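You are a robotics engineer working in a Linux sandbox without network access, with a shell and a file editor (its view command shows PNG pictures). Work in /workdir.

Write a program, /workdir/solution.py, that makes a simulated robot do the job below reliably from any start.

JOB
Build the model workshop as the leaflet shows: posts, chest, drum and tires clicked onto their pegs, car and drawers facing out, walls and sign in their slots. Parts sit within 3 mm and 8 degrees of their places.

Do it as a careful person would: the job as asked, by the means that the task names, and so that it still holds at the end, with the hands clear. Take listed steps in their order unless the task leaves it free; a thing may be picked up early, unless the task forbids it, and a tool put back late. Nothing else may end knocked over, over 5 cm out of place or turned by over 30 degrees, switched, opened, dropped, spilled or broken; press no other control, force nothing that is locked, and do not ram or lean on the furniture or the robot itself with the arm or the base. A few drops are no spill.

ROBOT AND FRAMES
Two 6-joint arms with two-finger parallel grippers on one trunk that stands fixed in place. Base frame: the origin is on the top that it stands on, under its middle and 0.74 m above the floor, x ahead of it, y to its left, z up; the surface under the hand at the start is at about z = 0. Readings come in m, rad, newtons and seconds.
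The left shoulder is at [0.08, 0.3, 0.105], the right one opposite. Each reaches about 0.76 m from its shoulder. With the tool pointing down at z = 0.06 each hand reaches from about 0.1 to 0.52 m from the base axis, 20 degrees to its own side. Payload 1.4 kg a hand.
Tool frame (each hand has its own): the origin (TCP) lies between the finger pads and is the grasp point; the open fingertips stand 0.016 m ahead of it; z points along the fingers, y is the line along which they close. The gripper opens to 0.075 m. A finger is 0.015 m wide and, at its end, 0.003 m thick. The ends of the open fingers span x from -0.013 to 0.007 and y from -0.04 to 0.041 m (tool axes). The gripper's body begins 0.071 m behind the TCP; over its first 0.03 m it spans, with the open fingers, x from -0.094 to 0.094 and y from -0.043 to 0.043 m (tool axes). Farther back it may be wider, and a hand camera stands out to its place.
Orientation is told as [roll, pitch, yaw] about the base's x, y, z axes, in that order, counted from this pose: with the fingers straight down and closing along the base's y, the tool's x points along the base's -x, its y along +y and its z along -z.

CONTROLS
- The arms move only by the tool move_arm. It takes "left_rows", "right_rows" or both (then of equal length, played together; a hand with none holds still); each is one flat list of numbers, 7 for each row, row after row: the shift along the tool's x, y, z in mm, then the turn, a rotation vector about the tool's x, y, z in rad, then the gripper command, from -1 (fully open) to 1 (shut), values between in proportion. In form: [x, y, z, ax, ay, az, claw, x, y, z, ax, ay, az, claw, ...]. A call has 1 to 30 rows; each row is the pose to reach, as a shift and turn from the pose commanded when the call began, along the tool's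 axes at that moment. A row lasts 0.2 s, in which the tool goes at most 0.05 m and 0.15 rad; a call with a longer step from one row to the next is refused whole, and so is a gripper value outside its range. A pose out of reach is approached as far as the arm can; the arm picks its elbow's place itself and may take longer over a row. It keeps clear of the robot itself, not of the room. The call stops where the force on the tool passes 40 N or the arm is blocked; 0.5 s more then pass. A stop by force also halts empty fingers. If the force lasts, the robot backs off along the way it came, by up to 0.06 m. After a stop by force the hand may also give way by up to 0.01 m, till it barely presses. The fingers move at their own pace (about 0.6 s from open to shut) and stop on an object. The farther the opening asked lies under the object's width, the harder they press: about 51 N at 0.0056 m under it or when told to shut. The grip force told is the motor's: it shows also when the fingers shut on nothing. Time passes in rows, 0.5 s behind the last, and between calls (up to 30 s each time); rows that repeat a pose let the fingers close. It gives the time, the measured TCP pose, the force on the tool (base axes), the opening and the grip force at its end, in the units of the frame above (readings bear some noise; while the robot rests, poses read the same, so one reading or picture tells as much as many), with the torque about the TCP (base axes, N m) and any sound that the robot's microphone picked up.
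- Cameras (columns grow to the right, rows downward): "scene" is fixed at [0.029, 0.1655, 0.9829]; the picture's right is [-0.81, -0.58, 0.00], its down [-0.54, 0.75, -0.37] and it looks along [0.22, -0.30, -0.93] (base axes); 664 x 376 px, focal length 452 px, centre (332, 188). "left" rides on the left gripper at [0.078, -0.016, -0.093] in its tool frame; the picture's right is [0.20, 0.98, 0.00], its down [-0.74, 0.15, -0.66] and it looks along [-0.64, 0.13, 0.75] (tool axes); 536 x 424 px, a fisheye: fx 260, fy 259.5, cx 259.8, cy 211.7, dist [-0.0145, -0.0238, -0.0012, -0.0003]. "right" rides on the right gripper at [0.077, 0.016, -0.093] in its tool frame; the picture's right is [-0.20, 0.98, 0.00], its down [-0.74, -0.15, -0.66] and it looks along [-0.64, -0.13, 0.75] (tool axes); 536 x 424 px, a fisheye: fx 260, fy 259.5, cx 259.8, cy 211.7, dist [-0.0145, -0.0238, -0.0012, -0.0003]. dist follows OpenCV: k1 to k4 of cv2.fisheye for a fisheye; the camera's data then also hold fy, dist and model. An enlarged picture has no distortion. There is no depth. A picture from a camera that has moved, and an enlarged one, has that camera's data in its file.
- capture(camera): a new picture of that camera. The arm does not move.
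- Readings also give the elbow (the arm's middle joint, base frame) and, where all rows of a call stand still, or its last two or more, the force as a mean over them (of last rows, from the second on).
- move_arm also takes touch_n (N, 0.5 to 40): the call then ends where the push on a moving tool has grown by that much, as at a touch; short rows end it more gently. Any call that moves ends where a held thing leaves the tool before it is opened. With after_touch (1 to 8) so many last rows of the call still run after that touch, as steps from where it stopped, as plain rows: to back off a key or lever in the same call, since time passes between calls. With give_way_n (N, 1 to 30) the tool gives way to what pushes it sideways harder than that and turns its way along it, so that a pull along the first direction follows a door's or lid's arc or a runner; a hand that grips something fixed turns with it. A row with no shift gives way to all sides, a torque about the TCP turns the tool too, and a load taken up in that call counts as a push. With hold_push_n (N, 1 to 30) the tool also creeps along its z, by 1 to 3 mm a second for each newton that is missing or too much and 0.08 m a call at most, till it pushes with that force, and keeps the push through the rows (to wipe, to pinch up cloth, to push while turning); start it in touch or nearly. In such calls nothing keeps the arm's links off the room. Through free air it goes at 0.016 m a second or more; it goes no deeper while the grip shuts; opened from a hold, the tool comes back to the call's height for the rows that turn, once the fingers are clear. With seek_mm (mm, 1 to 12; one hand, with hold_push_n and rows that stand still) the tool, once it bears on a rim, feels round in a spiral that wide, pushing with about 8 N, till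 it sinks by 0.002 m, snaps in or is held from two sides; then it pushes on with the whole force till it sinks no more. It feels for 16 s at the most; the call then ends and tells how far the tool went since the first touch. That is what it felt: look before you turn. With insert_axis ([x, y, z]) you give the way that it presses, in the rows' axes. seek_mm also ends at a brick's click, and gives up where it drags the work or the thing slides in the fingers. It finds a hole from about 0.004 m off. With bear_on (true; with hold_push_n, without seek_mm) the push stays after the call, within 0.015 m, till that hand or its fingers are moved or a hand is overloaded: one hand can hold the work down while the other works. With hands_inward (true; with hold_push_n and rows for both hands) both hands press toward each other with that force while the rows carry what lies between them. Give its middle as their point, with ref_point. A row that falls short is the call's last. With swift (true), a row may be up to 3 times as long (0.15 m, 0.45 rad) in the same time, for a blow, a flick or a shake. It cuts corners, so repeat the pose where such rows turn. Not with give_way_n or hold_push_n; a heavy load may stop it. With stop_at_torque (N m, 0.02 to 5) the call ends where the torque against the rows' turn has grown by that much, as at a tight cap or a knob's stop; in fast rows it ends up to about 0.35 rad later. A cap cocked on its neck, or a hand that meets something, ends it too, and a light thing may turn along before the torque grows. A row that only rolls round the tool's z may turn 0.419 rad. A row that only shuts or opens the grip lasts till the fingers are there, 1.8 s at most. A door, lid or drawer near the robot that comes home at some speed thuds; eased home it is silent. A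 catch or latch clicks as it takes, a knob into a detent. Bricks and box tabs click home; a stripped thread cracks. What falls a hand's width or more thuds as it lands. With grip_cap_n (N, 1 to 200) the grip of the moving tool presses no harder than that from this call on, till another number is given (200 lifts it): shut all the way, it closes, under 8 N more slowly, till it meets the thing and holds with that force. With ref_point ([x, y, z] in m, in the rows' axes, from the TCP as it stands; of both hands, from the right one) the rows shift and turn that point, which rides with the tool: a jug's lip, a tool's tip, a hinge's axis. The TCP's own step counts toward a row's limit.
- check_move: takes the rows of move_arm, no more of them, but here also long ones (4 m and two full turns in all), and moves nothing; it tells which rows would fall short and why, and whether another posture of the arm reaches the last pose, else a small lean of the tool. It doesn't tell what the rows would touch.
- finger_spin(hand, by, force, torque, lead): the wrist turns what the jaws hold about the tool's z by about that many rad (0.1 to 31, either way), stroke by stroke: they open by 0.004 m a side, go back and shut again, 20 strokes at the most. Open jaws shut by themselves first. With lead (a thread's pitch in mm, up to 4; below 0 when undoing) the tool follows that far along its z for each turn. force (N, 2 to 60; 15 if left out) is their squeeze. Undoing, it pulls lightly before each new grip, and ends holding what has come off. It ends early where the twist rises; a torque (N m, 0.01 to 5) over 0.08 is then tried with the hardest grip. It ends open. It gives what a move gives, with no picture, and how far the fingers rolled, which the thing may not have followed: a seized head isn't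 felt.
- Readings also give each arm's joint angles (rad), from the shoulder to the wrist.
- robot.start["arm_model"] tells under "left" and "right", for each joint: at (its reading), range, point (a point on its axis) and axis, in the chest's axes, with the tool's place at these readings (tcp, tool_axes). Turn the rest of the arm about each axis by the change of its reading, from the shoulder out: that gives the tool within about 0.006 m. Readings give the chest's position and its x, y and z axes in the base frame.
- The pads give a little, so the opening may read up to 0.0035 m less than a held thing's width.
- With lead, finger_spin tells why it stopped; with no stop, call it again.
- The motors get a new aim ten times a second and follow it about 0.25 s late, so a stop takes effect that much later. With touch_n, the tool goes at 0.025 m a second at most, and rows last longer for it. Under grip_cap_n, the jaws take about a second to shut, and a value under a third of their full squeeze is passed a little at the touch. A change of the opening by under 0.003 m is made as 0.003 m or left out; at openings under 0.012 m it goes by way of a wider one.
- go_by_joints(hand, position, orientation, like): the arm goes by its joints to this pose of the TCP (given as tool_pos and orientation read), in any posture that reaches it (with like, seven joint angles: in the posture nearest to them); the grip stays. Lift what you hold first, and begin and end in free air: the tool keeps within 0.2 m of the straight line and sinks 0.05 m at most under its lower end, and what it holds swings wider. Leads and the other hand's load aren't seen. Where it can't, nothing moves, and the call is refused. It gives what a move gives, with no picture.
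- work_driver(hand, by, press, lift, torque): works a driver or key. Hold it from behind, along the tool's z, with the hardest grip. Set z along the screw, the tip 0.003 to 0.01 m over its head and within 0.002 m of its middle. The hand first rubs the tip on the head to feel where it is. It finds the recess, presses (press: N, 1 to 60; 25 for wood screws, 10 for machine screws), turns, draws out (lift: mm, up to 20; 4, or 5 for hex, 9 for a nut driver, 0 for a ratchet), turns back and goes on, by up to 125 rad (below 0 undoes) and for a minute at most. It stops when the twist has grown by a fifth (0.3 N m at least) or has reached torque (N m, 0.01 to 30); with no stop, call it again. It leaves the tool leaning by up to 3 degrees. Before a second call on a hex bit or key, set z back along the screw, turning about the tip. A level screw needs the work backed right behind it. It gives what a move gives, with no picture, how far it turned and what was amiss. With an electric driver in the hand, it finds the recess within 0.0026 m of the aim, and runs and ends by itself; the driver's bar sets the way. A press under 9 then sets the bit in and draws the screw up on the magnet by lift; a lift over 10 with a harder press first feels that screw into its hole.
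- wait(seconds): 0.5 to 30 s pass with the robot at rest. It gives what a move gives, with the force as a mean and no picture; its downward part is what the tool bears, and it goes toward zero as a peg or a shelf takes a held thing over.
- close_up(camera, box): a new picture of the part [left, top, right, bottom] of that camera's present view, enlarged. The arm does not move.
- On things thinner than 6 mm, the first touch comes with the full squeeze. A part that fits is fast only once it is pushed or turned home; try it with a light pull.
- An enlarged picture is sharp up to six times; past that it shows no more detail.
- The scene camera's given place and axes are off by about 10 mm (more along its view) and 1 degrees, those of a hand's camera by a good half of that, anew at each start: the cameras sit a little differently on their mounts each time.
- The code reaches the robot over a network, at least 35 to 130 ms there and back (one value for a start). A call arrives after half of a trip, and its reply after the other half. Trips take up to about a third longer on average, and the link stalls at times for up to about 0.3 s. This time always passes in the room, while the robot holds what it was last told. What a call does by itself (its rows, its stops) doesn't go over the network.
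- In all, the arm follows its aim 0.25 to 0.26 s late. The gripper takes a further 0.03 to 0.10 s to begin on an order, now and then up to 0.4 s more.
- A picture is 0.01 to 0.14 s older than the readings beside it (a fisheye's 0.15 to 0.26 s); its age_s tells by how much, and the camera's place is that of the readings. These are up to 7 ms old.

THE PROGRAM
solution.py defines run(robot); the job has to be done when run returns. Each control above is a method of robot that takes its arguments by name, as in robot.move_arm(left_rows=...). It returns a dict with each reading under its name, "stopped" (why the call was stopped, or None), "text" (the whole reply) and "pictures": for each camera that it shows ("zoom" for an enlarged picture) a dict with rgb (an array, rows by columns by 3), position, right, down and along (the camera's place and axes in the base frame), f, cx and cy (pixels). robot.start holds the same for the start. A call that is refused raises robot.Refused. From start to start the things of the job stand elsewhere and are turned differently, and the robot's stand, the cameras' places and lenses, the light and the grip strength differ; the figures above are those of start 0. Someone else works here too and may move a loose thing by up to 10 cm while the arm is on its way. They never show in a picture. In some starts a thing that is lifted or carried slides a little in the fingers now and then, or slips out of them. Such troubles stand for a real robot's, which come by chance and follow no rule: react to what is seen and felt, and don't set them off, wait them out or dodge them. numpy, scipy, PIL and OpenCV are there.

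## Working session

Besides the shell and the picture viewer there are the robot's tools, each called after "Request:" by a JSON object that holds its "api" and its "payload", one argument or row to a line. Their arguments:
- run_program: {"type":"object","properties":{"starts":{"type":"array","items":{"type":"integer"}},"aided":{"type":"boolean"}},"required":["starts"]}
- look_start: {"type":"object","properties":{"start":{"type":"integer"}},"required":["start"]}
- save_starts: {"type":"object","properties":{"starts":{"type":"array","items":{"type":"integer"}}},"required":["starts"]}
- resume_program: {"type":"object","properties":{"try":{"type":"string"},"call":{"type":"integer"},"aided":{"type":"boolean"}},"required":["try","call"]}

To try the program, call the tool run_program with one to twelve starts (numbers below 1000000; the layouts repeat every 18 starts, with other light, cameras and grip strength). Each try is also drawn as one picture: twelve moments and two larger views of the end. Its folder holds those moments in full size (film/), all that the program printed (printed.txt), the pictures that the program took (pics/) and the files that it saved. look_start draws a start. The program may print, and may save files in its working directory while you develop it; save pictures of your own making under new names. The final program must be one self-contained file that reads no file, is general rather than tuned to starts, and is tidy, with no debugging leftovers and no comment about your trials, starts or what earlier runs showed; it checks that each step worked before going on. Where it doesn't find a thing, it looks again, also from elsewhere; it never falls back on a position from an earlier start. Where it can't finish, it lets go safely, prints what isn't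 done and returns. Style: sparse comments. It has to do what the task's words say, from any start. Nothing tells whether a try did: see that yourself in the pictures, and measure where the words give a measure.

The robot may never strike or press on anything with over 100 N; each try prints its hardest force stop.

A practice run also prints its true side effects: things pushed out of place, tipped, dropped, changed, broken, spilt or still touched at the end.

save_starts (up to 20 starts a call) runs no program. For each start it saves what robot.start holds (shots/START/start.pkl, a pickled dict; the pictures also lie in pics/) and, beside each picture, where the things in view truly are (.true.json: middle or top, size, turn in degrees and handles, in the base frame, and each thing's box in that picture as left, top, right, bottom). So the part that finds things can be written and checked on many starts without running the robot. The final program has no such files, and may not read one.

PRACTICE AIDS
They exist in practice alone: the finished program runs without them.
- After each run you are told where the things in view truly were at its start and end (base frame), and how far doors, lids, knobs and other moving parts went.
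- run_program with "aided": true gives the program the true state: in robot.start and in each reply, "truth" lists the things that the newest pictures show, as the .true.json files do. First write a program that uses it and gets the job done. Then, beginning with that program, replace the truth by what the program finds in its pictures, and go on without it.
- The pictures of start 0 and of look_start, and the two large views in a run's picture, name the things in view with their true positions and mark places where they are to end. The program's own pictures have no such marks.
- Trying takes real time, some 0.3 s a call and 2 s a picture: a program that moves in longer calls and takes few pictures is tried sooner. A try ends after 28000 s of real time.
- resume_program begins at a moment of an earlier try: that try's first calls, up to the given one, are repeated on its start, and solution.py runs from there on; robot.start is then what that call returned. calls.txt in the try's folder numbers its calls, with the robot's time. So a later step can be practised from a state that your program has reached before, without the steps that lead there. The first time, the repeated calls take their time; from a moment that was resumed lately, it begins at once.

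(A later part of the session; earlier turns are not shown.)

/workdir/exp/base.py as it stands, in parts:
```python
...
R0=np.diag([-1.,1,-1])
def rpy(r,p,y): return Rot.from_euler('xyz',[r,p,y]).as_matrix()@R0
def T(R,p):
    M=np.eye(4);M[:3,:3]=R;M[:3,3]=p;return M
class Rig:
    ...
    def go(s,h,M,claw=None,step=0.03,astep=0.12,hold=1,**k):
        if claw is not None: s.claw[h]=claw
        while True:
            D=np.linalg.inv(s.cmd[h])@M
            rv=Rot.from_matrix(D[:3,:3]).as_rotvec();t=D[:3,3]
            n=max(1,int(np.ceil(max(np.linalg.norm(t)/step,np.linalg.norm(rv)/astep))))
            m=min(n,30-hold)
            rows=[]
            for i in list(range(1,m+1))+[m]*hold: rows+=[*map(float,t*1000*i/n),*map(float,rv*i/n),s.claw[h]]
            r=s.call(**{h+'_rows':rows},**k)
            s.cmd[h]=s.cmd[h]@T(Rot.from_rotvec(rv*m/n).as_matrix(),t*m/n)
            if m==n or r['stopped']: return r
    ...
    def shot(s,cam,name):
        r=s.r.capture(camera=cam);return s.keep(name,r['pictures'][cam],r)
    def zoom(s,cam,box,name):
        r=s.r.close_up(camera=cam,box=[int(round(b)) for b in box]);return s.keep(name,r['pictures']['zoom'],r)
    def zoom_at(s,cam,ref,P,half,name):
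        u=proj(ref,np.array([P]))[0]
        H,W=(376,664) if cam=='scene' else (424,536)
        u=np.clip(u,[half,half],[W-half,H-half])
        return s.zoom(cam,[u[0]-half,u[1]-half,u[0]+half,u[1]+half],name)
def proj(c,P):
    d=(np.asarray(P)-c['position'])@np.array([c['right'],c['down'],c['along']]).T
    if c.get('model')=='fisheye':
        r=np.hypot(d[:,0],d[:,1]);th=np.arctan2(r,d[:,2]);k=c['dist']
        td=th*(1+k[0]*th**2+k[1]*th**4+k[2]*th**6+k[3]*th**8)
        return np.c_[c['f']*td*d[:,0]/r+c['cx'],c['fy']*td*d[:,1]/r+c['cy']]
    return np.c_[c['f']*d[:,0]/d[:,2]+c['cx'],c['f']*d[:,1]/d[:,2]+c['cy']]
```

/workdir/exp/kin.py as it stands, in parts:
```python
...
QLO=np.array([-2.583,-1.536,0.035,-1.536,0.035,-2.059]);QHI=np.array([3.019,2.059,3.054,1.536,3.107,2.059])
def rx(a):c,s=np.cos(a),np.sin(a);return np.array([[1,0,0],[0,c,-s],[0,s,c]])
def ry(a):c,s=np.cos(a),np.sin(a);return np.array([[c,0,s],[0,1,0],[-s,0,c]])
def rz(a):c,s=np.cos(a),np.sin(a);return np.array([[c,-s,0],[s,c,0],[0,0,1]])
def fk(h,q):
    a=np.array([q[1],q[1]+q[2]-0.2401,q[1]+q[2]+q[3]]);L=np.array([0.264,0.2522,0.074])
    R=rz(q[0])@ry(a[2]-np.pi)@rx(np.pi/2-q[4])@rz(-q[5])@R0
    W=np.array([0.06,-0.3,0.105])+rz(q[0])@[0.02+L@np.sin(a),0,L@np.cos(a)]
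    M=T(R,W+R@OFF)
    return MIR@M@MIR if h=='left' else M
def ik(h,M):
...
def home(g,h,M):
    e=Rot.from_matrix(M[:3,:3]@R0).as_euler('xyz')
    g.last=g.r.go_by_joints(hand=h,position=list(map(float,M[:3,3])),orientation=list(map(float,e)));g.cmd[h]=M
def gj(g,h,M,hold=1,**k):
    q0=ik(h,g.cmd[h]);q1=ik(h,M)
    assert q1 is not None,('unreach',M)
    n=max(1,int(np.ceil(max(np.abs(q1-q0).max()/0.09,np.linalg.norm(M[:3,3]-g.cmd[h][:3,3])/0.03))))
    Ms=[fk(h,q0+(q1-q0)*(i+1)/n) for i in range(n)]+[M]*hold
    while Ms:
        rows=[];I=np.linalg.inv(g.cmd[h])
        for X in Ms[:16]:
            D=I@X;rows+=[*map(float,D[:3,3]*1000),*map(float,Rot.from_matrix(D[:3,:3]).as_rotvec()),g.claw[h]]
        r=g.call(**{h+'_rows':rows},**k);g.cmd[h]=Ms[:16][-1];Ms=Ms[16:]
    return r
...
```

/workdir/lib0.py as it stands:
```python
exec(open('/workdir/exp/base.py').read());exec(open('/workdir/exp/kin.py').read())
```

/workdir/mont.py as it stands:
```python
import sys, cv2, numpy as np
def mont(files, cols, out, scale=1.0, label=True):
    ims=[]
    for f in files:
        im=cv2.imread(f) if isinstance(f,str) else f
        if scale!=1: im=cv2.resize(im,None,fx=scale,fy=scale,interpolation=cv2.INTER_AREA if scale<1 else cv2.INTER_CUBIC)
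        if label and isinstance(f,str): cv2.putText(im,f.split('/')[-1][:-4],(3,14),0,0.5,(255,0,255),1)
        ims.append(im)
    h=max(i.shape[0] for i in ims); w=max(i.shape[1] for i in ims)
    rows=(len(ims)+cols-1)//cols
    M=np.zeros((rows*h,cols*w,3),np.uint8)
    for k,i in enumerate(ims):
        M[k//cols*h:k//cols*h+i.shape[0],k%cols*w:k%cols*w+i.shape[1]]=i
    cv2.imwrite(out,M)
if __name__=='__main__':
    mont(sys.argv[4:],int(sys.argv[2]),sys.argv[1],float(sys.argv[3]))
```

View /workdir/v/a.png

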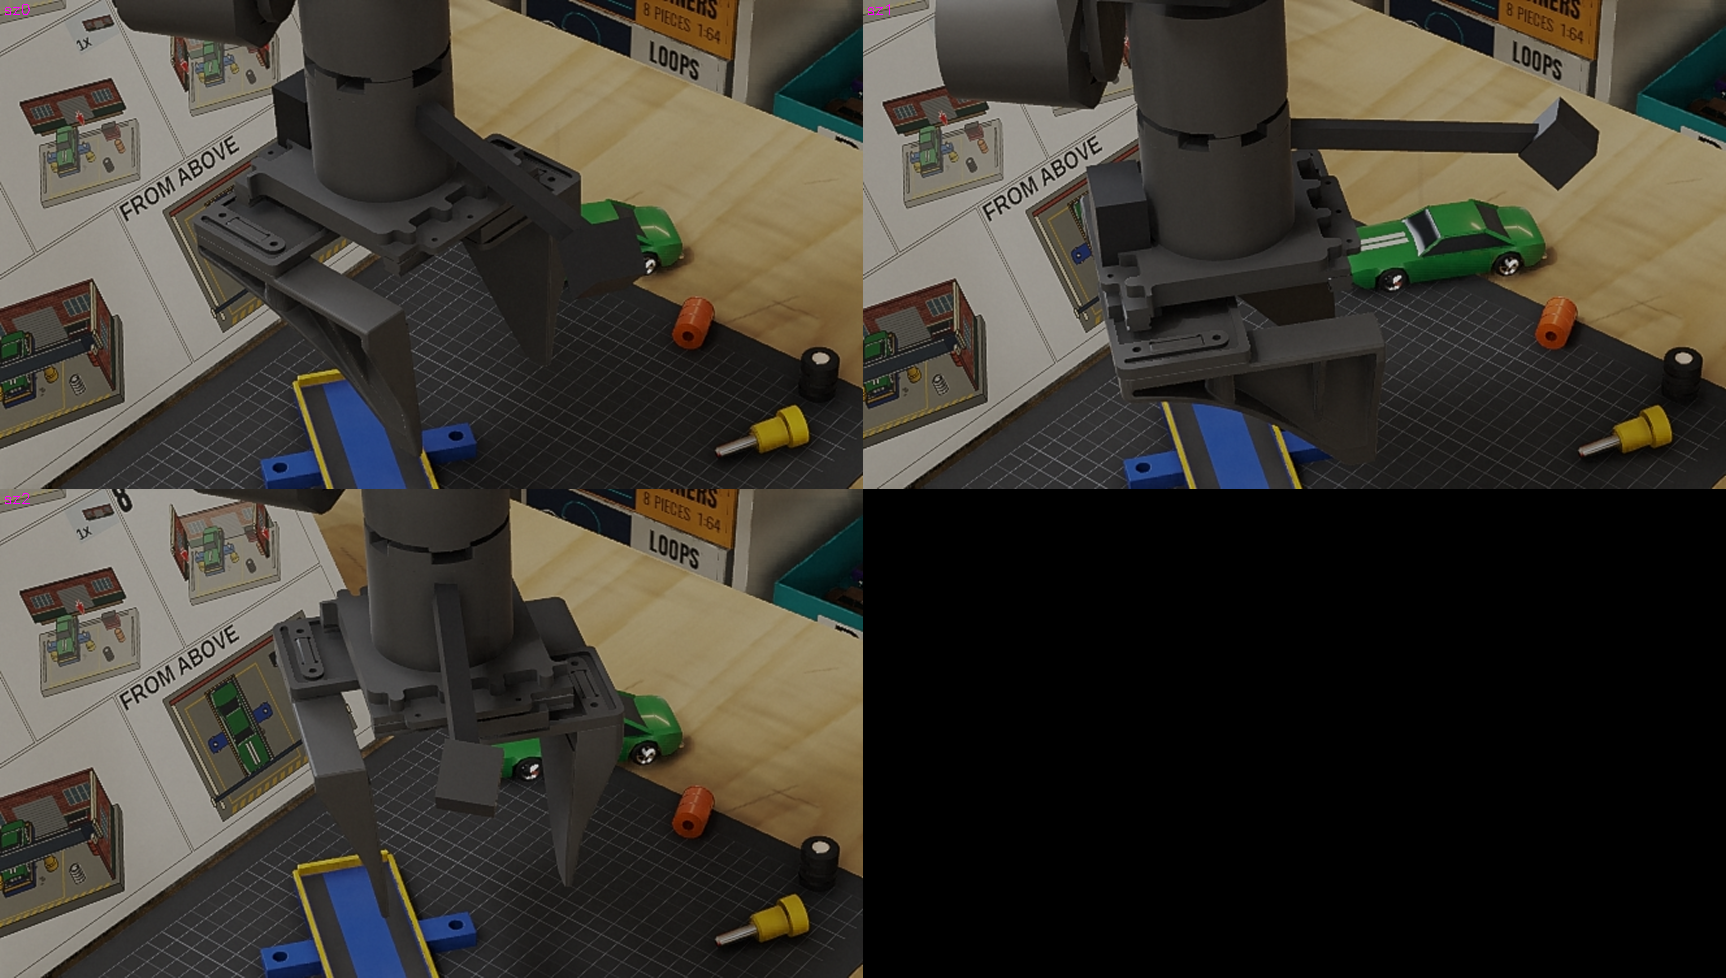

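```bash
cd /workdir; cat > exp/view.py <<'E'
CAMP={'right':np.array([0.0775,0.0162,-0.094]),'left':np.array([0.0785,-0.0173,-0.0949])}
GP=np.array([[x,y,z] for x in(-0.094,0.01) for y in(-0.06,0.06) for z in(-0.07,-0.1)]+[[0,y,0.016] for y in(-.04,.04)]+[[0.094,0,-0.08],[0.094,0,-0.11]])
def aim(h,tgt,d,R,ang=0.45):
    v=np.array([-np.sin(ang),(-0.1 if h=='right' else 0.1),np.cos(ang)]);v/=np.linalg.norm(v)
    return T(R,np.array(tgt)-R@(CAMP[h]+d*v))
def safe(h,M,zmin=0.05,xmax=0.48,ymax=0.13):
    q=ik(h,M)
    if q is None or (q<QLO+0.03).any() or (q>QHI-0.03).any() or q[2]<0.4: return False
    P=GP@M[:3,:3].T+M[:3,3]
    return P[:,2].min()>zmin and (P[:,0]-0.5*P[:,2]).max()<xmax and (P[:,2][P[:,1]>ymax]>0.125).all() and np.hypot(P[:,0],P[:,1]).min()>0.1
def views(h,tgt,n,rng,d=(0.15,0.22),**k):
    out=[]
    for _ in range(20000):
        M=aim(h,tgt,rng.uniform(*d),rz(rng.uniform(-3,3))@ry(rng.uniform(-.6,.5))@rx(rng.uniform(-.5,.5))@R0)
        if safe(h,M,**k): out.append(M)
        if len(out)>=n*12: break
    sel=[out[0]]
    while len(sel)<n:
        sel.append(max(out,key=lambda M:min(np.abs(ik(h,M)-ik(h,S)).sum() for S in sel)))
    return sorted(sel,key=lambda M:ik(h,M)[5])
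def gv(g,h,M):
    q0=ik(h,g.cmd[h]);q1=ik(h,M)
    low=min((GP@fk(h,q0+(q1-q0)*t)[:3,:3].T+fk(h,q0+(q1-q0)*t)[:3,3])[:,2].min() for t in np.linspace(0,1,12))
    if low<0.045 or h=='left':
        q=(q0+q1)/2;q[1]-=0.25;q[2]-=0.1;q[3]=min(q[3],1.5);gj(g,h,fk(h,q),hold=0)
    return gj(g,h,M,hold=2)
E
cat > exp/e3.py <<'E'
def run(robot):
    g=Rig(robot);t0=time.time();rng=np.random.default_rng(0)
    tr=lambda n:[t for t in robot.capture(camera='scene')['truth'] if t['name']==n]
    home(g,'right',T(rpy(0,0,0),[0.38,-0.3,0.14]));home(g,'left',T(rpy(0,0,0),[0.39,0.3,0.15]))
    c=g.shot('scene','s0');S=np.array(tr('workshop floor slab')[0]['centre'])
    g.zoom_at('scene',c,S,60,'slab_all')
    for i,(a,b) in enumerate([(1,1),(1,-1),(-1,1),(-1,-1)]): g.zoom_at('scene',c,S+[a*0.04,b*0.06,0],31,f'slab_{i}')
    for h in('right','left'):
        S=np.array(tr('workshop floor slab')[0]['centre'])
        for i,M in enumerate(views(h,S,14,rng,d=(0.16,0.26))):
            gv(g,h,M);c=g.shot(h,f'{h}{i:02d}');g.zoom(h,[100,0,420,320],f'{h}{i:02d}z')
        gv(g,h,T(rpy(0,0,0),[0.36,0.3 if h=='left' else -0.3,0.15]))
    print(time.time()-t0)
E
cat exp/base.py exp/kin.py exp/view.py exp/e3.py > solution.py; python3 - <<'E'
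exec(open('/workdir/solution.py').read())
rng=np.random.default_rng(0)
for h in('right','left'):
    for M in views(h,[0.345,-0.034,0.013],14,rng,d=(0.16,0.26)): print(h,M[:3,3],ik(h,M))
E
```

```text
right [ 0.3546 -0.0499  0.1006] [ 0.7776  0.3277  1.5332  1.2296  1.4967 -1.9462]
right [ 0.3105 -0.0732  0.0975] [ 0.9733 -0.2082  2.3214  0.4978  1.7981 -1.7752]
right [ 0.3394 -0.1115  0.0841] [ 0.4604 -0.103   2.1708  0.6482  1.0492 -1.5258]
right [ 0.3679 -0.1323  0.1048] [ 0.302   0.4837  1.3597  1.4454  0.92   -1.1658]
right [ 0.3247 -0.0811  0.0932] [ 0.6783  0.0628  1.8956  0.8118  1.3713 -0.7256]
right [ 0.3205 -0.0406  0.1184] [ 0.8577  0.5453  1.1613  1.4267  1.6841 -0.1981]
right [ 0.2829 -0.0694  0.0938] [ 0.9196 -0.0888  2.0819  0.6517  1.7876 -0.04  ]
right [ 0.3259 -0.0858  0.1145] [0.441  0.244  1.6563 1.0619 1.1235 0.2103]
right [ 0.2618 -0.0314  0.1036] [1.1161 0.2278 1.6869 1.063  2.0863 0.5089]
right [ 0.2763 -0.0786  0.0842] [ 0.6965 -0.3312  2.4106  0.3352  1.5206  0.5428]
right [ 0.3397 -0.0859  0.1056] [0.265  0.1981 1.922  0.8458 0.9133 1.1472]
right [ 0.2943 -0.0131  0.138 ] [0.8363 0.2808 1.4392 1.2708 1.7139 1.3126]
right [ 0.3803 -0.0451  0.1036] [0.4303 0.5889 1.2498 1.4861 1.1971 1.9939]
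right [ 0.3153 -0.0303  0.0983] [0.7839 0.0391 1.944  0.848  1.7433 2.0063]
left [ 0.3724 -0.0107  0.0883] [ 0.7385  0.6542  1.0842  1.4497  1.2232 -2.0258]
left [ 0.3029 -0.0681  0.1052] [ 1.2958  0.6881  1.2146  1.4381  2.2306 -1.9811]
left [ 0.3364 -0.0169  0.0767] [ 0.9333  0.2894  1.7259  0.8502  1.5168 -1.83  ]
left [0.3161 0.0184 0.0956] [ 0.9545  0.0554  1.9723  0.6055  1.6194 -1.0523]
left [ 0.3208 -0.0276  0.0853] [ 1.088   0.5015  1.4107  1.0525  1.8455 -0.9237]
left [0.3134 0.0554 0.113 ] [ 0.6345  0.0887  1.8151  0.8329  1.1915 -0.3694]
left [0.3298 0.0097 0.1179] [ 0.7798  0.4887  1.2293  1.2461  1.3947 -0.292 ]
left [ 0.2995 -0.037   0.1059] [ 1.1244  0.7577  0.919   1.4665  1.975  -0.1276]
left [0.286  0.0046 0.0792] [ 1.073   0.0487  2.0637  0.4291  1.8999 -0.0911]
left [ 0.2486 -0.0173  0.0985] [1.2319 0.25   1.7019 0.9014 2.1432 0.4987]
left [0.3598 0.0075 0.1155] [0.4986 0.7138 1.0641 1.4089 1.0086 0.7301]
left [ 0.3348 -0.0278  0.0781] [0.803  0.5176 1.3512 1.0841 1.6213 1.0602]
left [ 0.3192 -0.003   0.1279] [0.6539 0.0556 1.9274 0.7188 1.3149 1.8617]
left [ 0.2754 -0.0791  0.1032] [1.1804 0.5667 1.1989 1.369  2.1362 1.973 ]
```

Request:
{"api": "run_program", "payload": {
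  "starts": [13,0],
  "aided": true
}}

```text
start 13: the program crashed; ended at 40 s after 42 calls; force stops 0; side effects: none; picture: runs/006_start13/film.png
truly, at the start (base frame, m): workshop floor slab middle [0.345, -0.034, 0.013], turned -92.0 degrees; long brick wall middle [0.379, 0.266, 0.051], turned 0.0 degrees; notched brick wall middle [0.379, 0.221, 0.051], turned 0.0 degrees; notched brick wall middle [0.379, 0.176, 0.051], turned 0.0 degrees; workshop sign middle [0.235, 0.097, 0.016], turned 90.0 degrees; lift deck middle [0.339, -0.228, 0.009], turned -84.0 degrees; show coupe middle [0.389, -0.381, 0.015], turned 90.0 degrees; lift post middle [0.319, -0.403, 0.007], turned -103.0 degrees; lift post middle [0.253, -0.353, 0.009], turned 1.0 degrees; tool chest middle [0.484, -0.208, 0.01], turned 65.0 degrees; oil drum middle [0.233, -0.262, 0.009], turned 48.0 degrees; tire stack middle [0.471, -0.266, 0.013], turned -4.0 degrees; dashboard middle [0.388, 0.373, 0.017], turned -90.0 degrees; push bar middle [0.473, 0.389, 0.01], turned -90.0 degrees; windshield middle [0.293, 0.368, 0.015], turned -90.0 degrees; pickup bed middle [0.388, 0.458, 0.014], turned -90.0 degrees
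truly, at the end (base frame, m): workshop floor slab middle [0.345, -0.034, 0.013], turned -92.0 degrees; long brick wall middle [0.379, 0.266, 0.051], turned 0.0 degrees; notched brick wall middle [0.379, 0.221, 0.051], turned 0.0 degrees; notched brick wall middle [0.379, 0.176, 0.051], turned 0.0 degrees; workshop sign middle [0.235, 0.097, 0.016], turned 90.0 degrees; lift deck middle [0.339, -0.228, 0.009], turned -84.0 degrees; show coupe middle [0.389, -0.381, 0.015], turned 90.0 degrees; lift post middle [0.319, -0.403, 0.007], turned -103.0 degrees; tool chest middle [0.484, -0.208, 0.01], turned 65.0 degrees; tire stack middle [0.471, -0.266, 0.013], turned -4.0 degrees; dashboard middle [0.388, 0.373, 0.017], turned -90.0 degrees; windshield middle [0.293, 0.368, 0.015], turned -90.0 degrees; push bar middle [0.473, 0.389, 0.01], turned -90.0 degrees; pickup bed middle [0.388, 0.458, 0.014], turned -90.0 degrees; open cab middle [0.293, 0.458, 0.019], turned -90.0 degrees; fuel tank middle [0.473, 0.469, 0.014], turned -90.0 degrees
Traceback (most recent call last):
  File "solution.py", line 130, in run
    gv(g,h,M);c=g.shot(h,f'{h}{i:02d}');g.zoom(h,[100,0,420,320],f'{h}{i:02d}z')
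    ~~^^^^^^^
  File "solution.py", line 119, in gv
    return gj(g,h,M,hold=2)
  File "solution.py", line 90, in gj
    r=g.call(**{h+'_rows':rows},**k);g.cmd[h]=Ms[:16][-1];Ms=Ms[16:]
  File "solution.py", line 15, in call
    r=s.r.move_arm(**k);s.last=r
Refused: row 1 steps farther than a row can; nothing moved

start 0: the program crashed; ended at 35 s after 39 calls; force stops 0; side effects: none; picture: runs/006_start0/film.png
truly, at the start (base frame, m): workshop floor slab middle [0.355, -0.037, 0.013], turned -95.0 degrees; long brick wall middle [0.4, 0.268, 0.051], turned -6.0 degrees; notched brick wall middle [0.396, 0.223, 0.051], turned -6.0 degrees; notched brick wall middle [0.391, 0.178, 0.051], turned -6.0 degrees; workshop sign middle [0.387, 0.133, 0.021], turned -6.0 degrees; lift deck middle [0.322, -0.242, 0.009], turned -111.0 degrees; show coupe middle [0.199, -0.368, 0.015], turned -98.0 degrees; lift post middle [0.178, -0.081, 0.007], turned 13.0 degrees; lift post middle [0.368, -0.361, 0.009], turned 112.0 degrees; tool chest middle [0.474, -0.095, 0.01], turned 129.0 degrees; oil drum middle [0.46, -0.255, 0.01], turned 149.0 degrees; tire stack middle [0.443, -0.371, 0.013], turned 31.0 degrees; dashboard middle [0.421, 0.374, 0.017], turned -96.0 degrees; windshield middle [0.326, 0.378, 0.015], turned -96.0 degrees; push bar middle [0.507, 0.38, 0.01], turned -96.0 degrees; pickup bed middle [0.429, 0.458, 0.014], turned -96.0 degrees
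truly, at the end (base frame, m): workshop floor slab middle [0.355, -0.037, 0.013], turned -95.0 degrees; long brick wall middle [0.4, 0.268, 0.051], turned -6.0 degrees; notched brick wall middle [0.396, 0.223, 0.051], turned -6.0 degrees; notched brick wall middle [0.391, 0.178, 0.051], turned -6.0 degrees; workshop sign middle [0.387, 0.133, 0.021], turned -6.0 degrees; lift deck middle [0.322, -0.242, 0.009], turned -111.0 degrees; show coupe middle [0.199, -0.368, 0.015], turned -98.0 degrees; lift post middle [0.178, -0.081, 0.007], turned 13.0 degrees; lift post middle [0.368, -0.361, 0.009], turned 112.0 degrees; tool chest middle [0.474, -0.095, 0.01], turned 129.0 degrees; oil drum middle [0.46, -0.255, 0.01], turned 149.0 degrees; tire stack middle [0.443, -0.371, 0.013], turned 31.0 degrees; dashboard middle [0.421, 0.374, 0.017], turned -96.0 degrees; windshield middle [0.326, 0.378, 0.015], turned -96.0 degrees; push bar middle [0.507, 0.38, 0.01], turned -96.0 degrees; pickup bed middle [0.429, 0.458, 0.014], turned -96.0 degrees
Traceback (most recent call last):
  File "solution.py", line 130, in run
    gv(g,h,M);c=g.shot(h,f'{h}{i:02d}');g.zoom(h,[100,0,420,320],f'{h}{i:02d}z')
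    ~~^^^^^^^
  File "solution.py", line 119, in gv
    return gj(g,h,M,hold=2)
  File "solution.py", line 90, in gj
    r=g.call(**{h+'_rows':rows},**k);g.cmd[h]=Ms[:16][-1];Ms=Ms[16:]
  File "solution.py", line 15, in call
    r=s.r.move_arm(**k);s.last=r
Refused: row 7 steps farther than a row can; nothing moved
```

```bash
cd /workdir; ls runs; cat runs/00[67]*/printed.txt
```

```text
002_start1
003_start0
004_start0
005_start8
006_start0
006_start13
Traceback (most recent call last):
  File "solution.py", line 130, in run
    gv(g,h,M);c=g.shot(h,f'{h}{i:02d}');g.zoom(h,[100,0,420,320],f'{h}{i:02d}z')
    ~~^^^^^^^
  File "solution.py", line 119, in gv
    return gj(g,h,M,hold=2)
  File "solution.py", line 90, in gj
    r=g.call(**{h+'_rows':rows},**k);g.cmd[h]=Ms[:16][-1];Ms=Ms[16:]
  File "solution.py", line 15, in call
    r=s.r.move_arm(**k);s.last=r
Refused: row 7 steps farther than a row can; nothing moved
Traceback (most recent call last):
  File "solution.py", line 130, in run
    gv(g,h,M);c=g.shot(h,f'{h}{i:02d}');g.zoom(h,[100,0,420,320],f'{h}{i:02d}z')
    ~~^^^^^^^
  File "solution.py", line 119, in gv
    return gj(g,h,M,hold=2)
  File "solution.py", line 90, in gj
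    r=g.call(**{h+'_rows':rows},**k);g.cmd[h]=Ms[:16][-1];Ms=Ms[16:]
  File "solution.py", line 15, in call
    r=s.r.move_arm(**k);s.last=r
Refused: row 1 steps farther than a row can; nothing moved
```

```bash
cd /workdir; python3 - <<'E'
s=open('exp/kin.py').read()
s=s.replace("""    Ms=[fk(h,q0+(q1-q0)*(i+1)/n) for i in range(n)]+[M]*hold
""","""    while True:
        Ms=[fk(h,q0+(q1-q0)*i/n) for i in range(n+1)]
        Ds=[np.linalg.inv(a)@b for a,b in zip(Ms,Ms[1:])]
        if max(max(np.linalg.norm(D[:3,3])/0.04,Rot.from_matrix(D[:3,:3]).magnitude()/0.135) for D in Ds)<1: break
        n+=1
    Ms=Ms[1:]+[M]*hold
""")
open('exp/kin.py','w').write(s)
E
cat exp/base.py exp/kin.py exp/view.py exp/e3.py > solution.py
```

```text
(no output)
```

Request:
{"api": "run_program", "payload": {
  "starts": [13,0,10],
  "aided": true
}}

```text
start 13: the program ran to its end; ended at 128 s after 114 calls; force stops 0; side effects: none; picture: runs/007_start13/film.png
truly, at the start (base frame, m): workshop floor slab middle [0.345, -0.034, 0.013], turned -92.0 degrees; long brick wall middle [0.379, 0.266, 0.051], turned 0.0 degrees; notched brick wall middle [0.379, 0.221, 0.051], turned 0.0 degrees; notched brick wall middle [0.379, 0.176, 0.051], turned 0.0 degrees; workshop sign middle [0.235, 0.097, 0.016], turned 90.0 degrees; lift deck middle [0.339, -0.228, 0.009], turned -84.0 degrees; show coupe middle [0.389, -0.381, 0.015], turned 90.0 degrees; lift post middle [0.319, -0.403, 0.007], turned -103.0 degrees; lift post middle [0.253, -0.353, 0.009], turned 1.0 degrees; tool chest middle [0.484, -0.208, 0.01], turned 65.0 degrees; oil drum middle [0.233, -0.262, 0.009], turned 48.0 degrees; tire stack middle [0.471, -0.266, 0.013], turned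 -4.0 degrees; dashboard middle [0.388, 0.373, 0.017], turned -90.0 degrees; push bar middle [0.473, 0.389, 0.01], turned -90.0 degrees; windshield middle [0.293, 0.368, 0.015], turned -90.0 degrees; pickup bed middle [0.388, 0.458, 0.014], turned -90.0 degrees
truly, at the end (base frame, m): workshop floor slab middle [0.345, -0.034, 0.013], turned -92.0 degrees; long brick wall middle [0.379, 0.266, 0.051], turned 0.0 degrees; notched brick wall middle [0.379, 0.221, 0.051], turned 0.0 degrees; notched brick wall middle [0.379, 0.176, 0.051], turned 0.0 degrees; workshop sign middle [0.235, 0.097, 0.016], turned 90.0 degrees; lift deck middle [0.339, -0.228, 0.009], turned -84.0 degrees; show coupe middle [0.389, -0.381, 0.015], turned 90.0 degrees; lift post middle [0.319, -0.403, 0.007], turned -103.0 degrees; lift post middle [0.253, -0.353, 0.009], turned 1.0 degrees; tool chest middle [0.484, -0.208, 0.01], turned 65.0 degrees; oil drum middle [0.233, -0.262, 0.009], turned 48.0 degrees; tire stack middle [0.471, -0.266, 0.013], turned -4.0 degrees; dashboard middle [0.388, 0.373, 0.017], turned -90.0 degrees; windshield middle [0.293, 0.368, 0.015], turned -90.0 degrees; open cab middle [0.293, 0.458, 0.019], turned -90.0 degrees; flat box leaflet middle [0.62, 0.309, 0.133], turned 90.0 degrees
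113.72622394561768

start 0: the program ran to its end; ended at 130 s after 115 calls; force stops 0; side effects: none; picture: runs/007_start0/film.png
truly, at the start (base frame, m): workshop floor slab middle [0.355, -0.037, 0.013], turned -95.0 degrees; long brick wall middle [0.4, 0.268, 0.051], turned -6.0 degrees; notched brick wall middle [0.396, 0.223, 0.051], turned -6.0 degrees; notched brick wall middle [0.391, 0.178, 0.051], turned -6.0 degrees; workshop sign middle [0.387, 0.133, 0.021], turned -6.0 degrees; lift deck middle [0.322, -0.242, 0.009], turned -111.0 degrees; show coupe middle [0.199, -0.368, 0.015], turned -98.0 degrees; lift post middle [0.178, -0.081, 0.007], turned 13.0 degrees; lift post middle [0.368, -0.361, 0.009], turned 112.0 degrees; tool chest middle [0.474, -0.095, 0.01], turned 129.0 degrees; oil drum middle [0.46, -0.255, 0.01], turned 149.0 degrees; tire stack middle [0.443, -0.371, 0.013], turned 31.0 degrees; dashboard middle [0.421, 0.374, 0.017], turned -96.0 degrees; windshield middle [0.326, 0.378, 0.015], turned -96.0 degrees; push bar middle [0.507, 0.38, 0.01], turned -96.0 degrees; pickup bed middle [0.429, 0.458, 0.014], turned -96.0 degrees
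truly, at the end (base frame, m): workshop floor slab middle [0.355, -0.037, 0.013], turned -95.0 degrees; long brick wall middle [0.4, 0.268, 0.051], turned -6.0 degrees; notched brick wall middle [0.396, 0.223, 0.051], turned -6.0 degrees; notched brick wall middle [0.391, 0.178, 0.051], turned -6.0 degrees; workshop sign middle [0.387, 0.133, 0.021], turned -6.0 degrees; lift deck middle [0.322, -0.242, 0.009], turned -111.0 degrees; show coupe middle [0.199, -0.368, 0.015], turned -98.0 degrees; lift post middle [0.178, -0.081, 0.007], turned 13.0 degrees; lift post middle [0.368, -0.361, 0.009], turned 112.0 degrees; tool chest middle [0.474, -0.095, 0.01], turned 129.0 degrees; oil drum middle [0.46, -0.255, 0.01], turned 149.0 degrees; tire stack middle [0.443, -0.371, 0.013], turned 31.0 degrees; windshield middle [0.326, 0.378, 0.015], turned -96.0 degrees; open cab middle [0.335, 0.468, 0.019], turned -96.0 degrees; pickup bed middle [0.429, 0.458, 0.014], turned -96.0 degrees; fuel tank middle [0.515, 0.46, 0.014], turned -96.0 degrees
114.8800597190857

start 10: the program ran to its end; ended at 120 s after 115 calls; force stops 0; side effects: none; picture: runs/007_start10/film.png
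truly, at the start (base frame, m): workshop floor slab middle [0.377, -0.055, 0.013], turned -92.0 degrees; long brick wall middle [0.415, 0.251, 0.051], turned -5.0 degrees; notched brick wall middle [0.411, 0.206, 0.051], turned -5.0 degrees; notched brick wall middle [0.407, 0.161, 0.051], turned -5.0 degrees; workshop sign middle [0.403, 0.116, 0.021], turned -5.0 degrees; lift deck middle [0.353, -0.277, 0.009], turned -84.0 degrees; show coupe middle [0.387, -0.386, 0.016], turned 171.0 degrees; lift post middle [0.25, 0.026, 0.009], turned 169.0 degrees; lift post middle [0.222, -0.253, 0.009], turned 145.0 degrees; tool chest middle [0.455, -0.318, 0.01], turned -22.0 degrees; oil drum middle [0.503, 0.049, 0.01], turned 14.0 degrees; tire stack middle [0.236, -0.336, 0.013], turned -172.0 degrees; dashboard middle [0.434, 0.357, 0.017], turned -95.0 degrees; windshield middle [0.339, 0.36, 0.015], turned -95.0 degrees; push bar middle [0.52, 0.365, 0.01], turned -95.0 degrees; open cab middle [0.347, 0.45, 0.019], turned -95.0 degrees
truly, at the end (base frame, m): workshop floor slab middle [0.377, -0.055, 0.013], turned -92.0 degrees; long brick wall middle [0.415, 0.251, 0.051], turned -5.0 degrees; notched brick wall middle [0.407, 0.161, 0.051], turned -5.0 degrees; workshop sign middle [0.403, 0.116, 0.021], turned -5.0 degrees; lift deck middle [0.353, -0.277, 0.009], turned -84.0 degrees; show coupe middle [0.387, -0.386, 0.016], turned 171.0 degrees; lift post middle [0.25, 0.026, 0.009], turned 169.0 degrees; lift post middle [0.222, -0.253, 0.009], turned 145.0 degrees; tool chest middle [0.455, -0.318, 0.01], turned -22.0 degrees; oil drum middle [0.503, 0.049, 0.01], turned 14.0 degrees; tire stack middle [0.236, -0.336, 0.013], turned -172.0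 degrees; dashboard middle [0.434, 0.357, 0.017], turned -95.0 degrees; push bar middle [0.52, 0.365, 0.01], turned -95.0 degrees; model workshop leaflet middle [0.623, -0.171, 0.133], turned -95.0 degrees; flat box leaflet middle [0.659, 0.272, 0.133], turned 85.0 degrees
107.8407793045044
```

```bash
cd /workdir; ls runs; d=runs/007_start13; python3 mont.py v/a.png 2 1.3 $d/slab_?.png;  python3 mont.py v/b.png 7 0.42 $d/right??z.png $d/left??z.png
```

```text
002_start1
003_start0
004_start0
005_start8
006_start0
006_start13
007_start0
007_start10
007_start13
```

View /workdir/v/b.png

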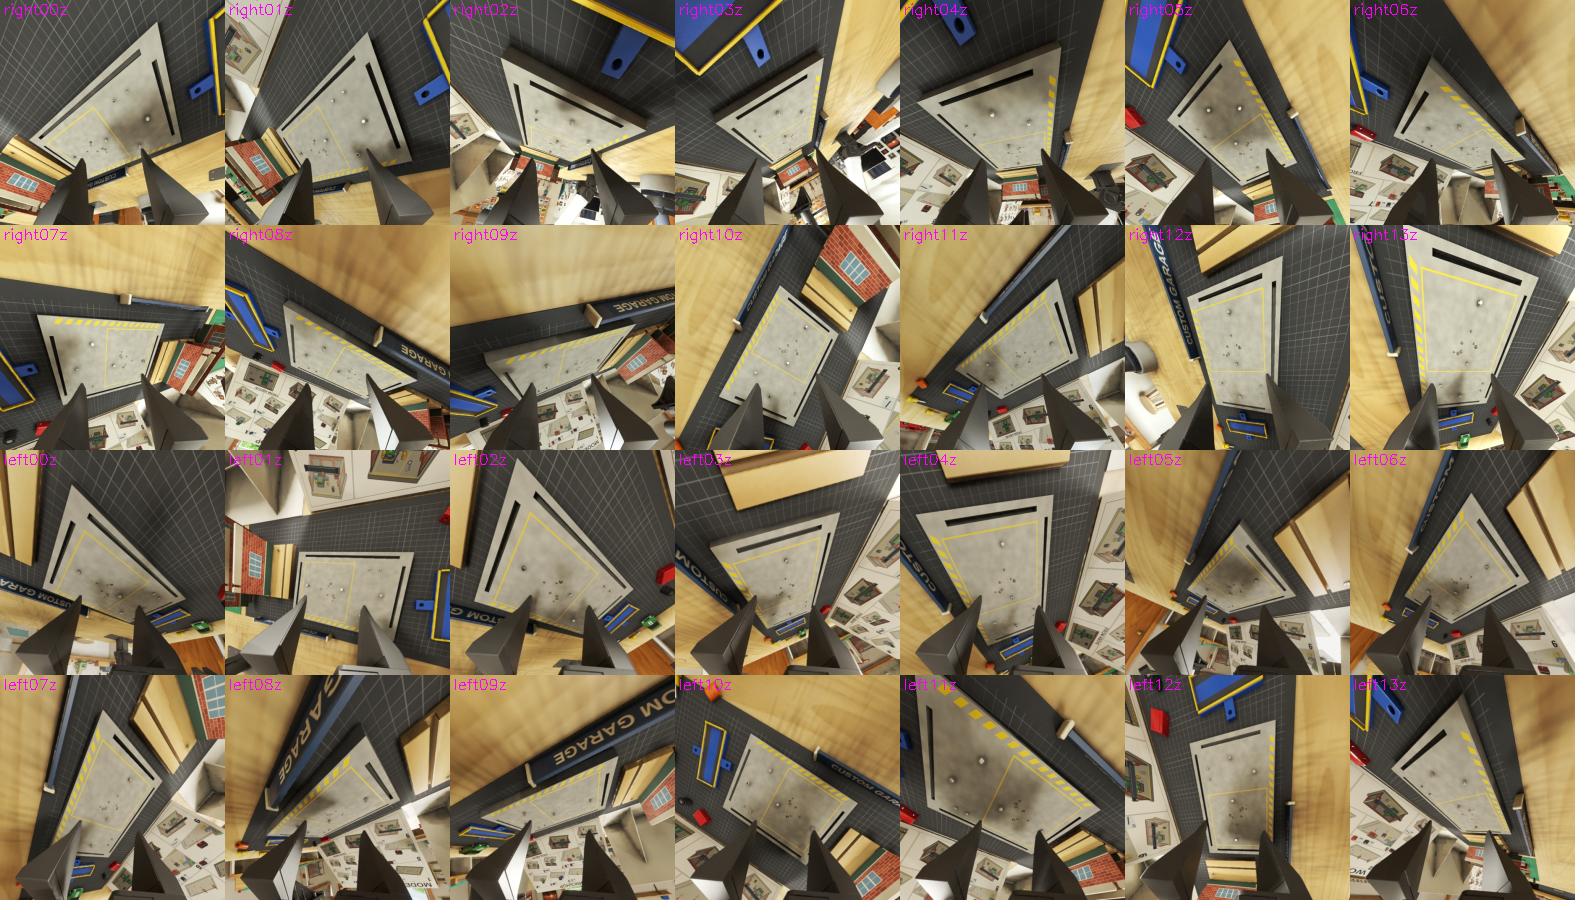

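```bash
cd /workdir; cat >> lib0.py <<'E'
def load(d):
    L={p['name']:p for p in pickle.load(open(d+'/log.pkl','rb'))}
    for n,p in L.items(): p['rgb']=cv2.imread(f'{d}/{n}.png')[:,:,::-1].copy()
    return L
def ortho(c,O,ex,ey,w,h,res):
    u,v=np.meshgrid((np.arange(int(w/res))+.5)*res-w/2,h/2-(np.arange(int(h/res))+.5)*res)
    P=np.array(O)+u.reshape(-1,1)*ex+v.reshape(-1,1)*ey
    m=(proj(c,P)-0.5).reshape(*u.shape,2).astype(np.float32)
    return cv2.remap(c['rgb'],m,None,cv2.INTER_CUBIC)
def show(im,f='v/a.png'): cv2.imwrite('/workdir/'+f,np.ascontiguousarray(im[:,:,::-1]))
E
python3 - <<'E'
exec(open('/workdir/lib0.py').read())
L=load('runs/007_start13')
a=np.radians(-92);ex=np.array([np.cos(a),np.sin(a),0]);ey=np.array([-np.sin(a),np.cos(a),0])
out=None
for n in ['slab_all','slab_0','slab_1','slab_2','slab_3']:
    im=ortho(L[n],[0.345,-0.034,0.016],ex,ey,0.32,0.24,0.0002)
    m=cv2.erode((im.sum(2)>0).astype(np.uint8),np.ones((15,15)))>0
    if out is None: out=im
    else: out[m]=im[m]
show(out)
E
```

```text
(no output)
```

View /workdir/v/a.png

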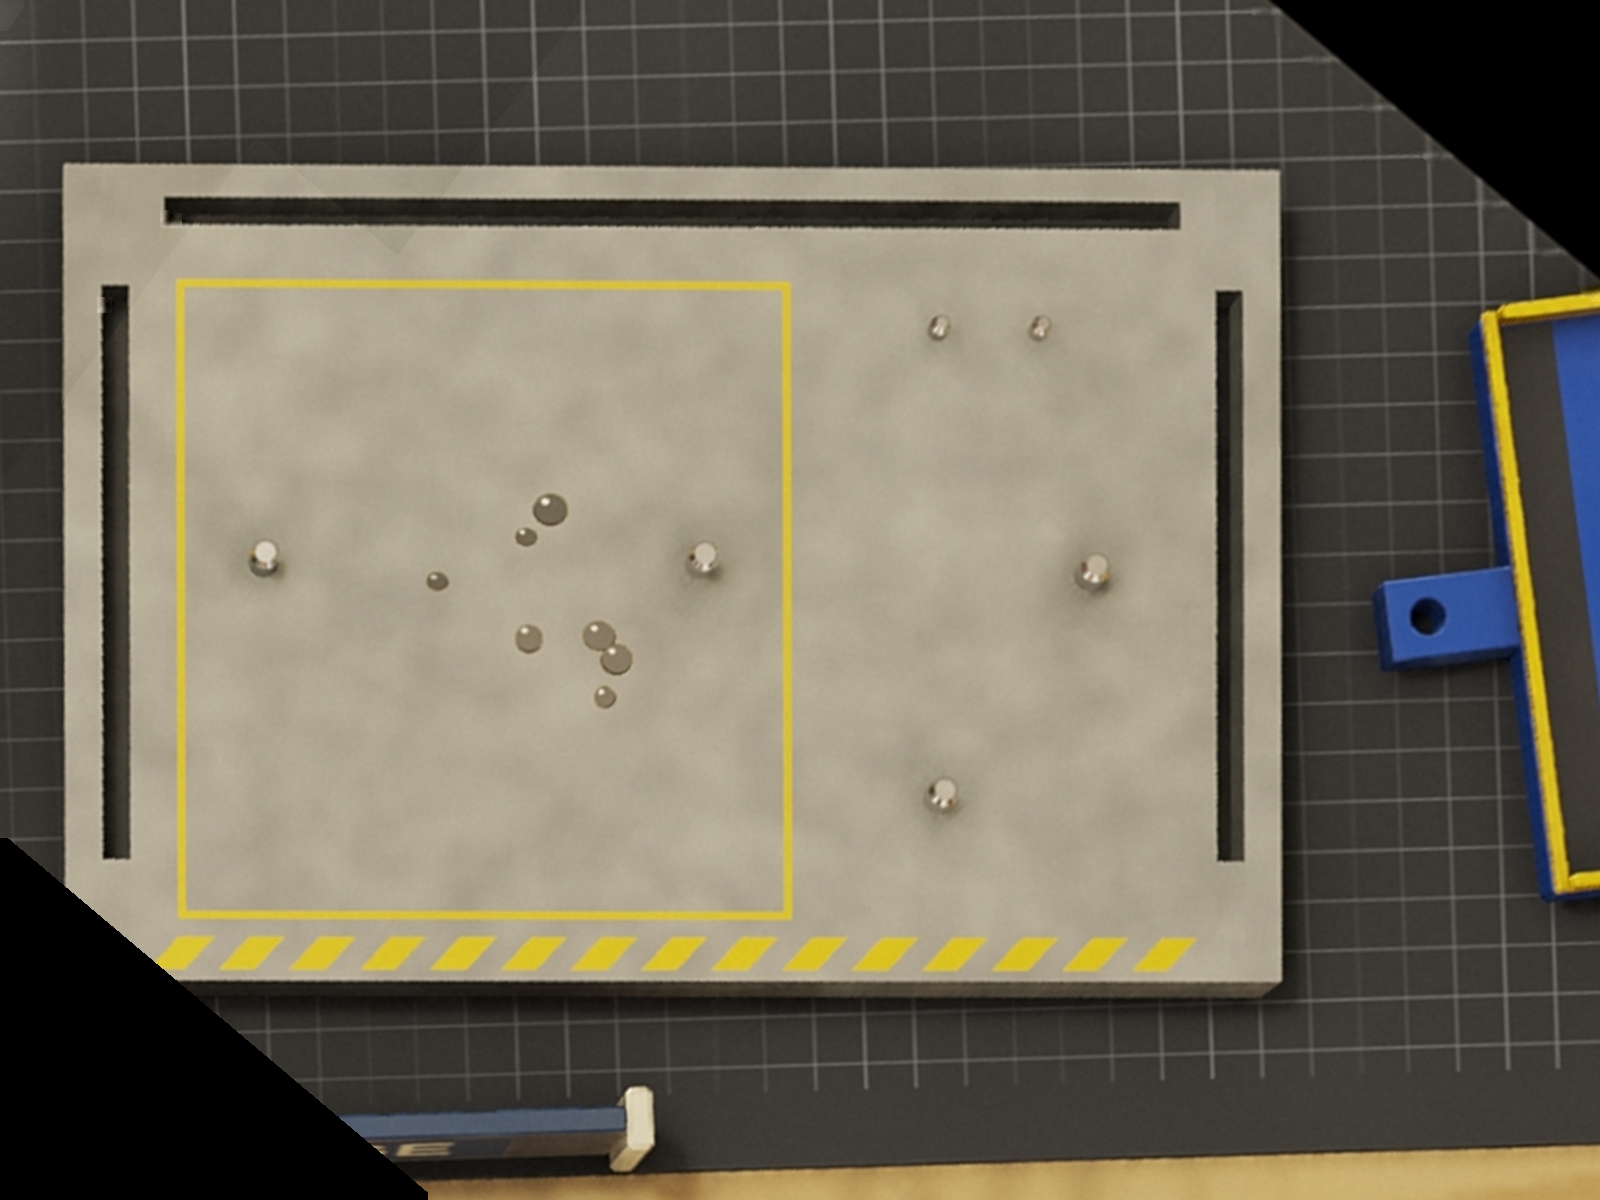

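```bash
cd /workdir; cat > exp/e4.py <<'E'
def run(robot):
    g=Rig(robot);t0=time.time();rng=np.random.default_rng(0)
    TR=robot.start['truth']
    home(g,'right',T(rpy(0,0,0),[0.38,-0.3,0.14]));home(g,'left',T(rpy(0,0,0),[0.39,0.3,0.15]))
    c=g.shot('scene','s0')
    W=[t for t in TR if 'long' in t['name']][0]
    g.zoom_at('scene',c,np.array(W['centre'])+[0,-0.06,0],55,'rack')
    h='right'
    for k,t in enumerate(TR):
        nm=t['name'].split()[-1]
        if nm not in('post','chest','drum','stack','deck','coupe') or t['centre'][1]>0.05: continue
        big=nm in('deck','coupe')
        for i,M in enumerate(views(h,t['centre'],5,rng,d=(0.14,0.17))):
            gv(g,h,M);c=g.shot(h,f'{nm}{k}_{i}');g.zoom_at(h,c,t['centre'],130 if big else 60,f'{nm}{k}_{i}z')
    gv(g,h,T(rpy(0,0,0),[0.33,-0.2,0.15]))
    for i,(p,o) in enumerate([([0.33,0.02,0.09],[0.3,0,1.57]),([0.26,0.04,0.12],[0.4,0,1.3]),([0.36,0.03,0.13],[0.5,0,1.8])]):
        M=T(rpy(*o),p)
        if ik(h,M) is None: continue
        gv(g,h,M);c=g.shot(h,f'rk{i}');g.zoom_at(h,c,np.array(W['centre'])+[0,-0.09,0],130,f'rk{i}z')
    gv(g,h,T(rpy(0,0,0),[0.33,-0.3,0.15]))
    print(time.time()-t0)
E
cat exp/base.py exp/kin.py exp/view.py exp/e4.py > solution.py
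```

```text
(no output)
```

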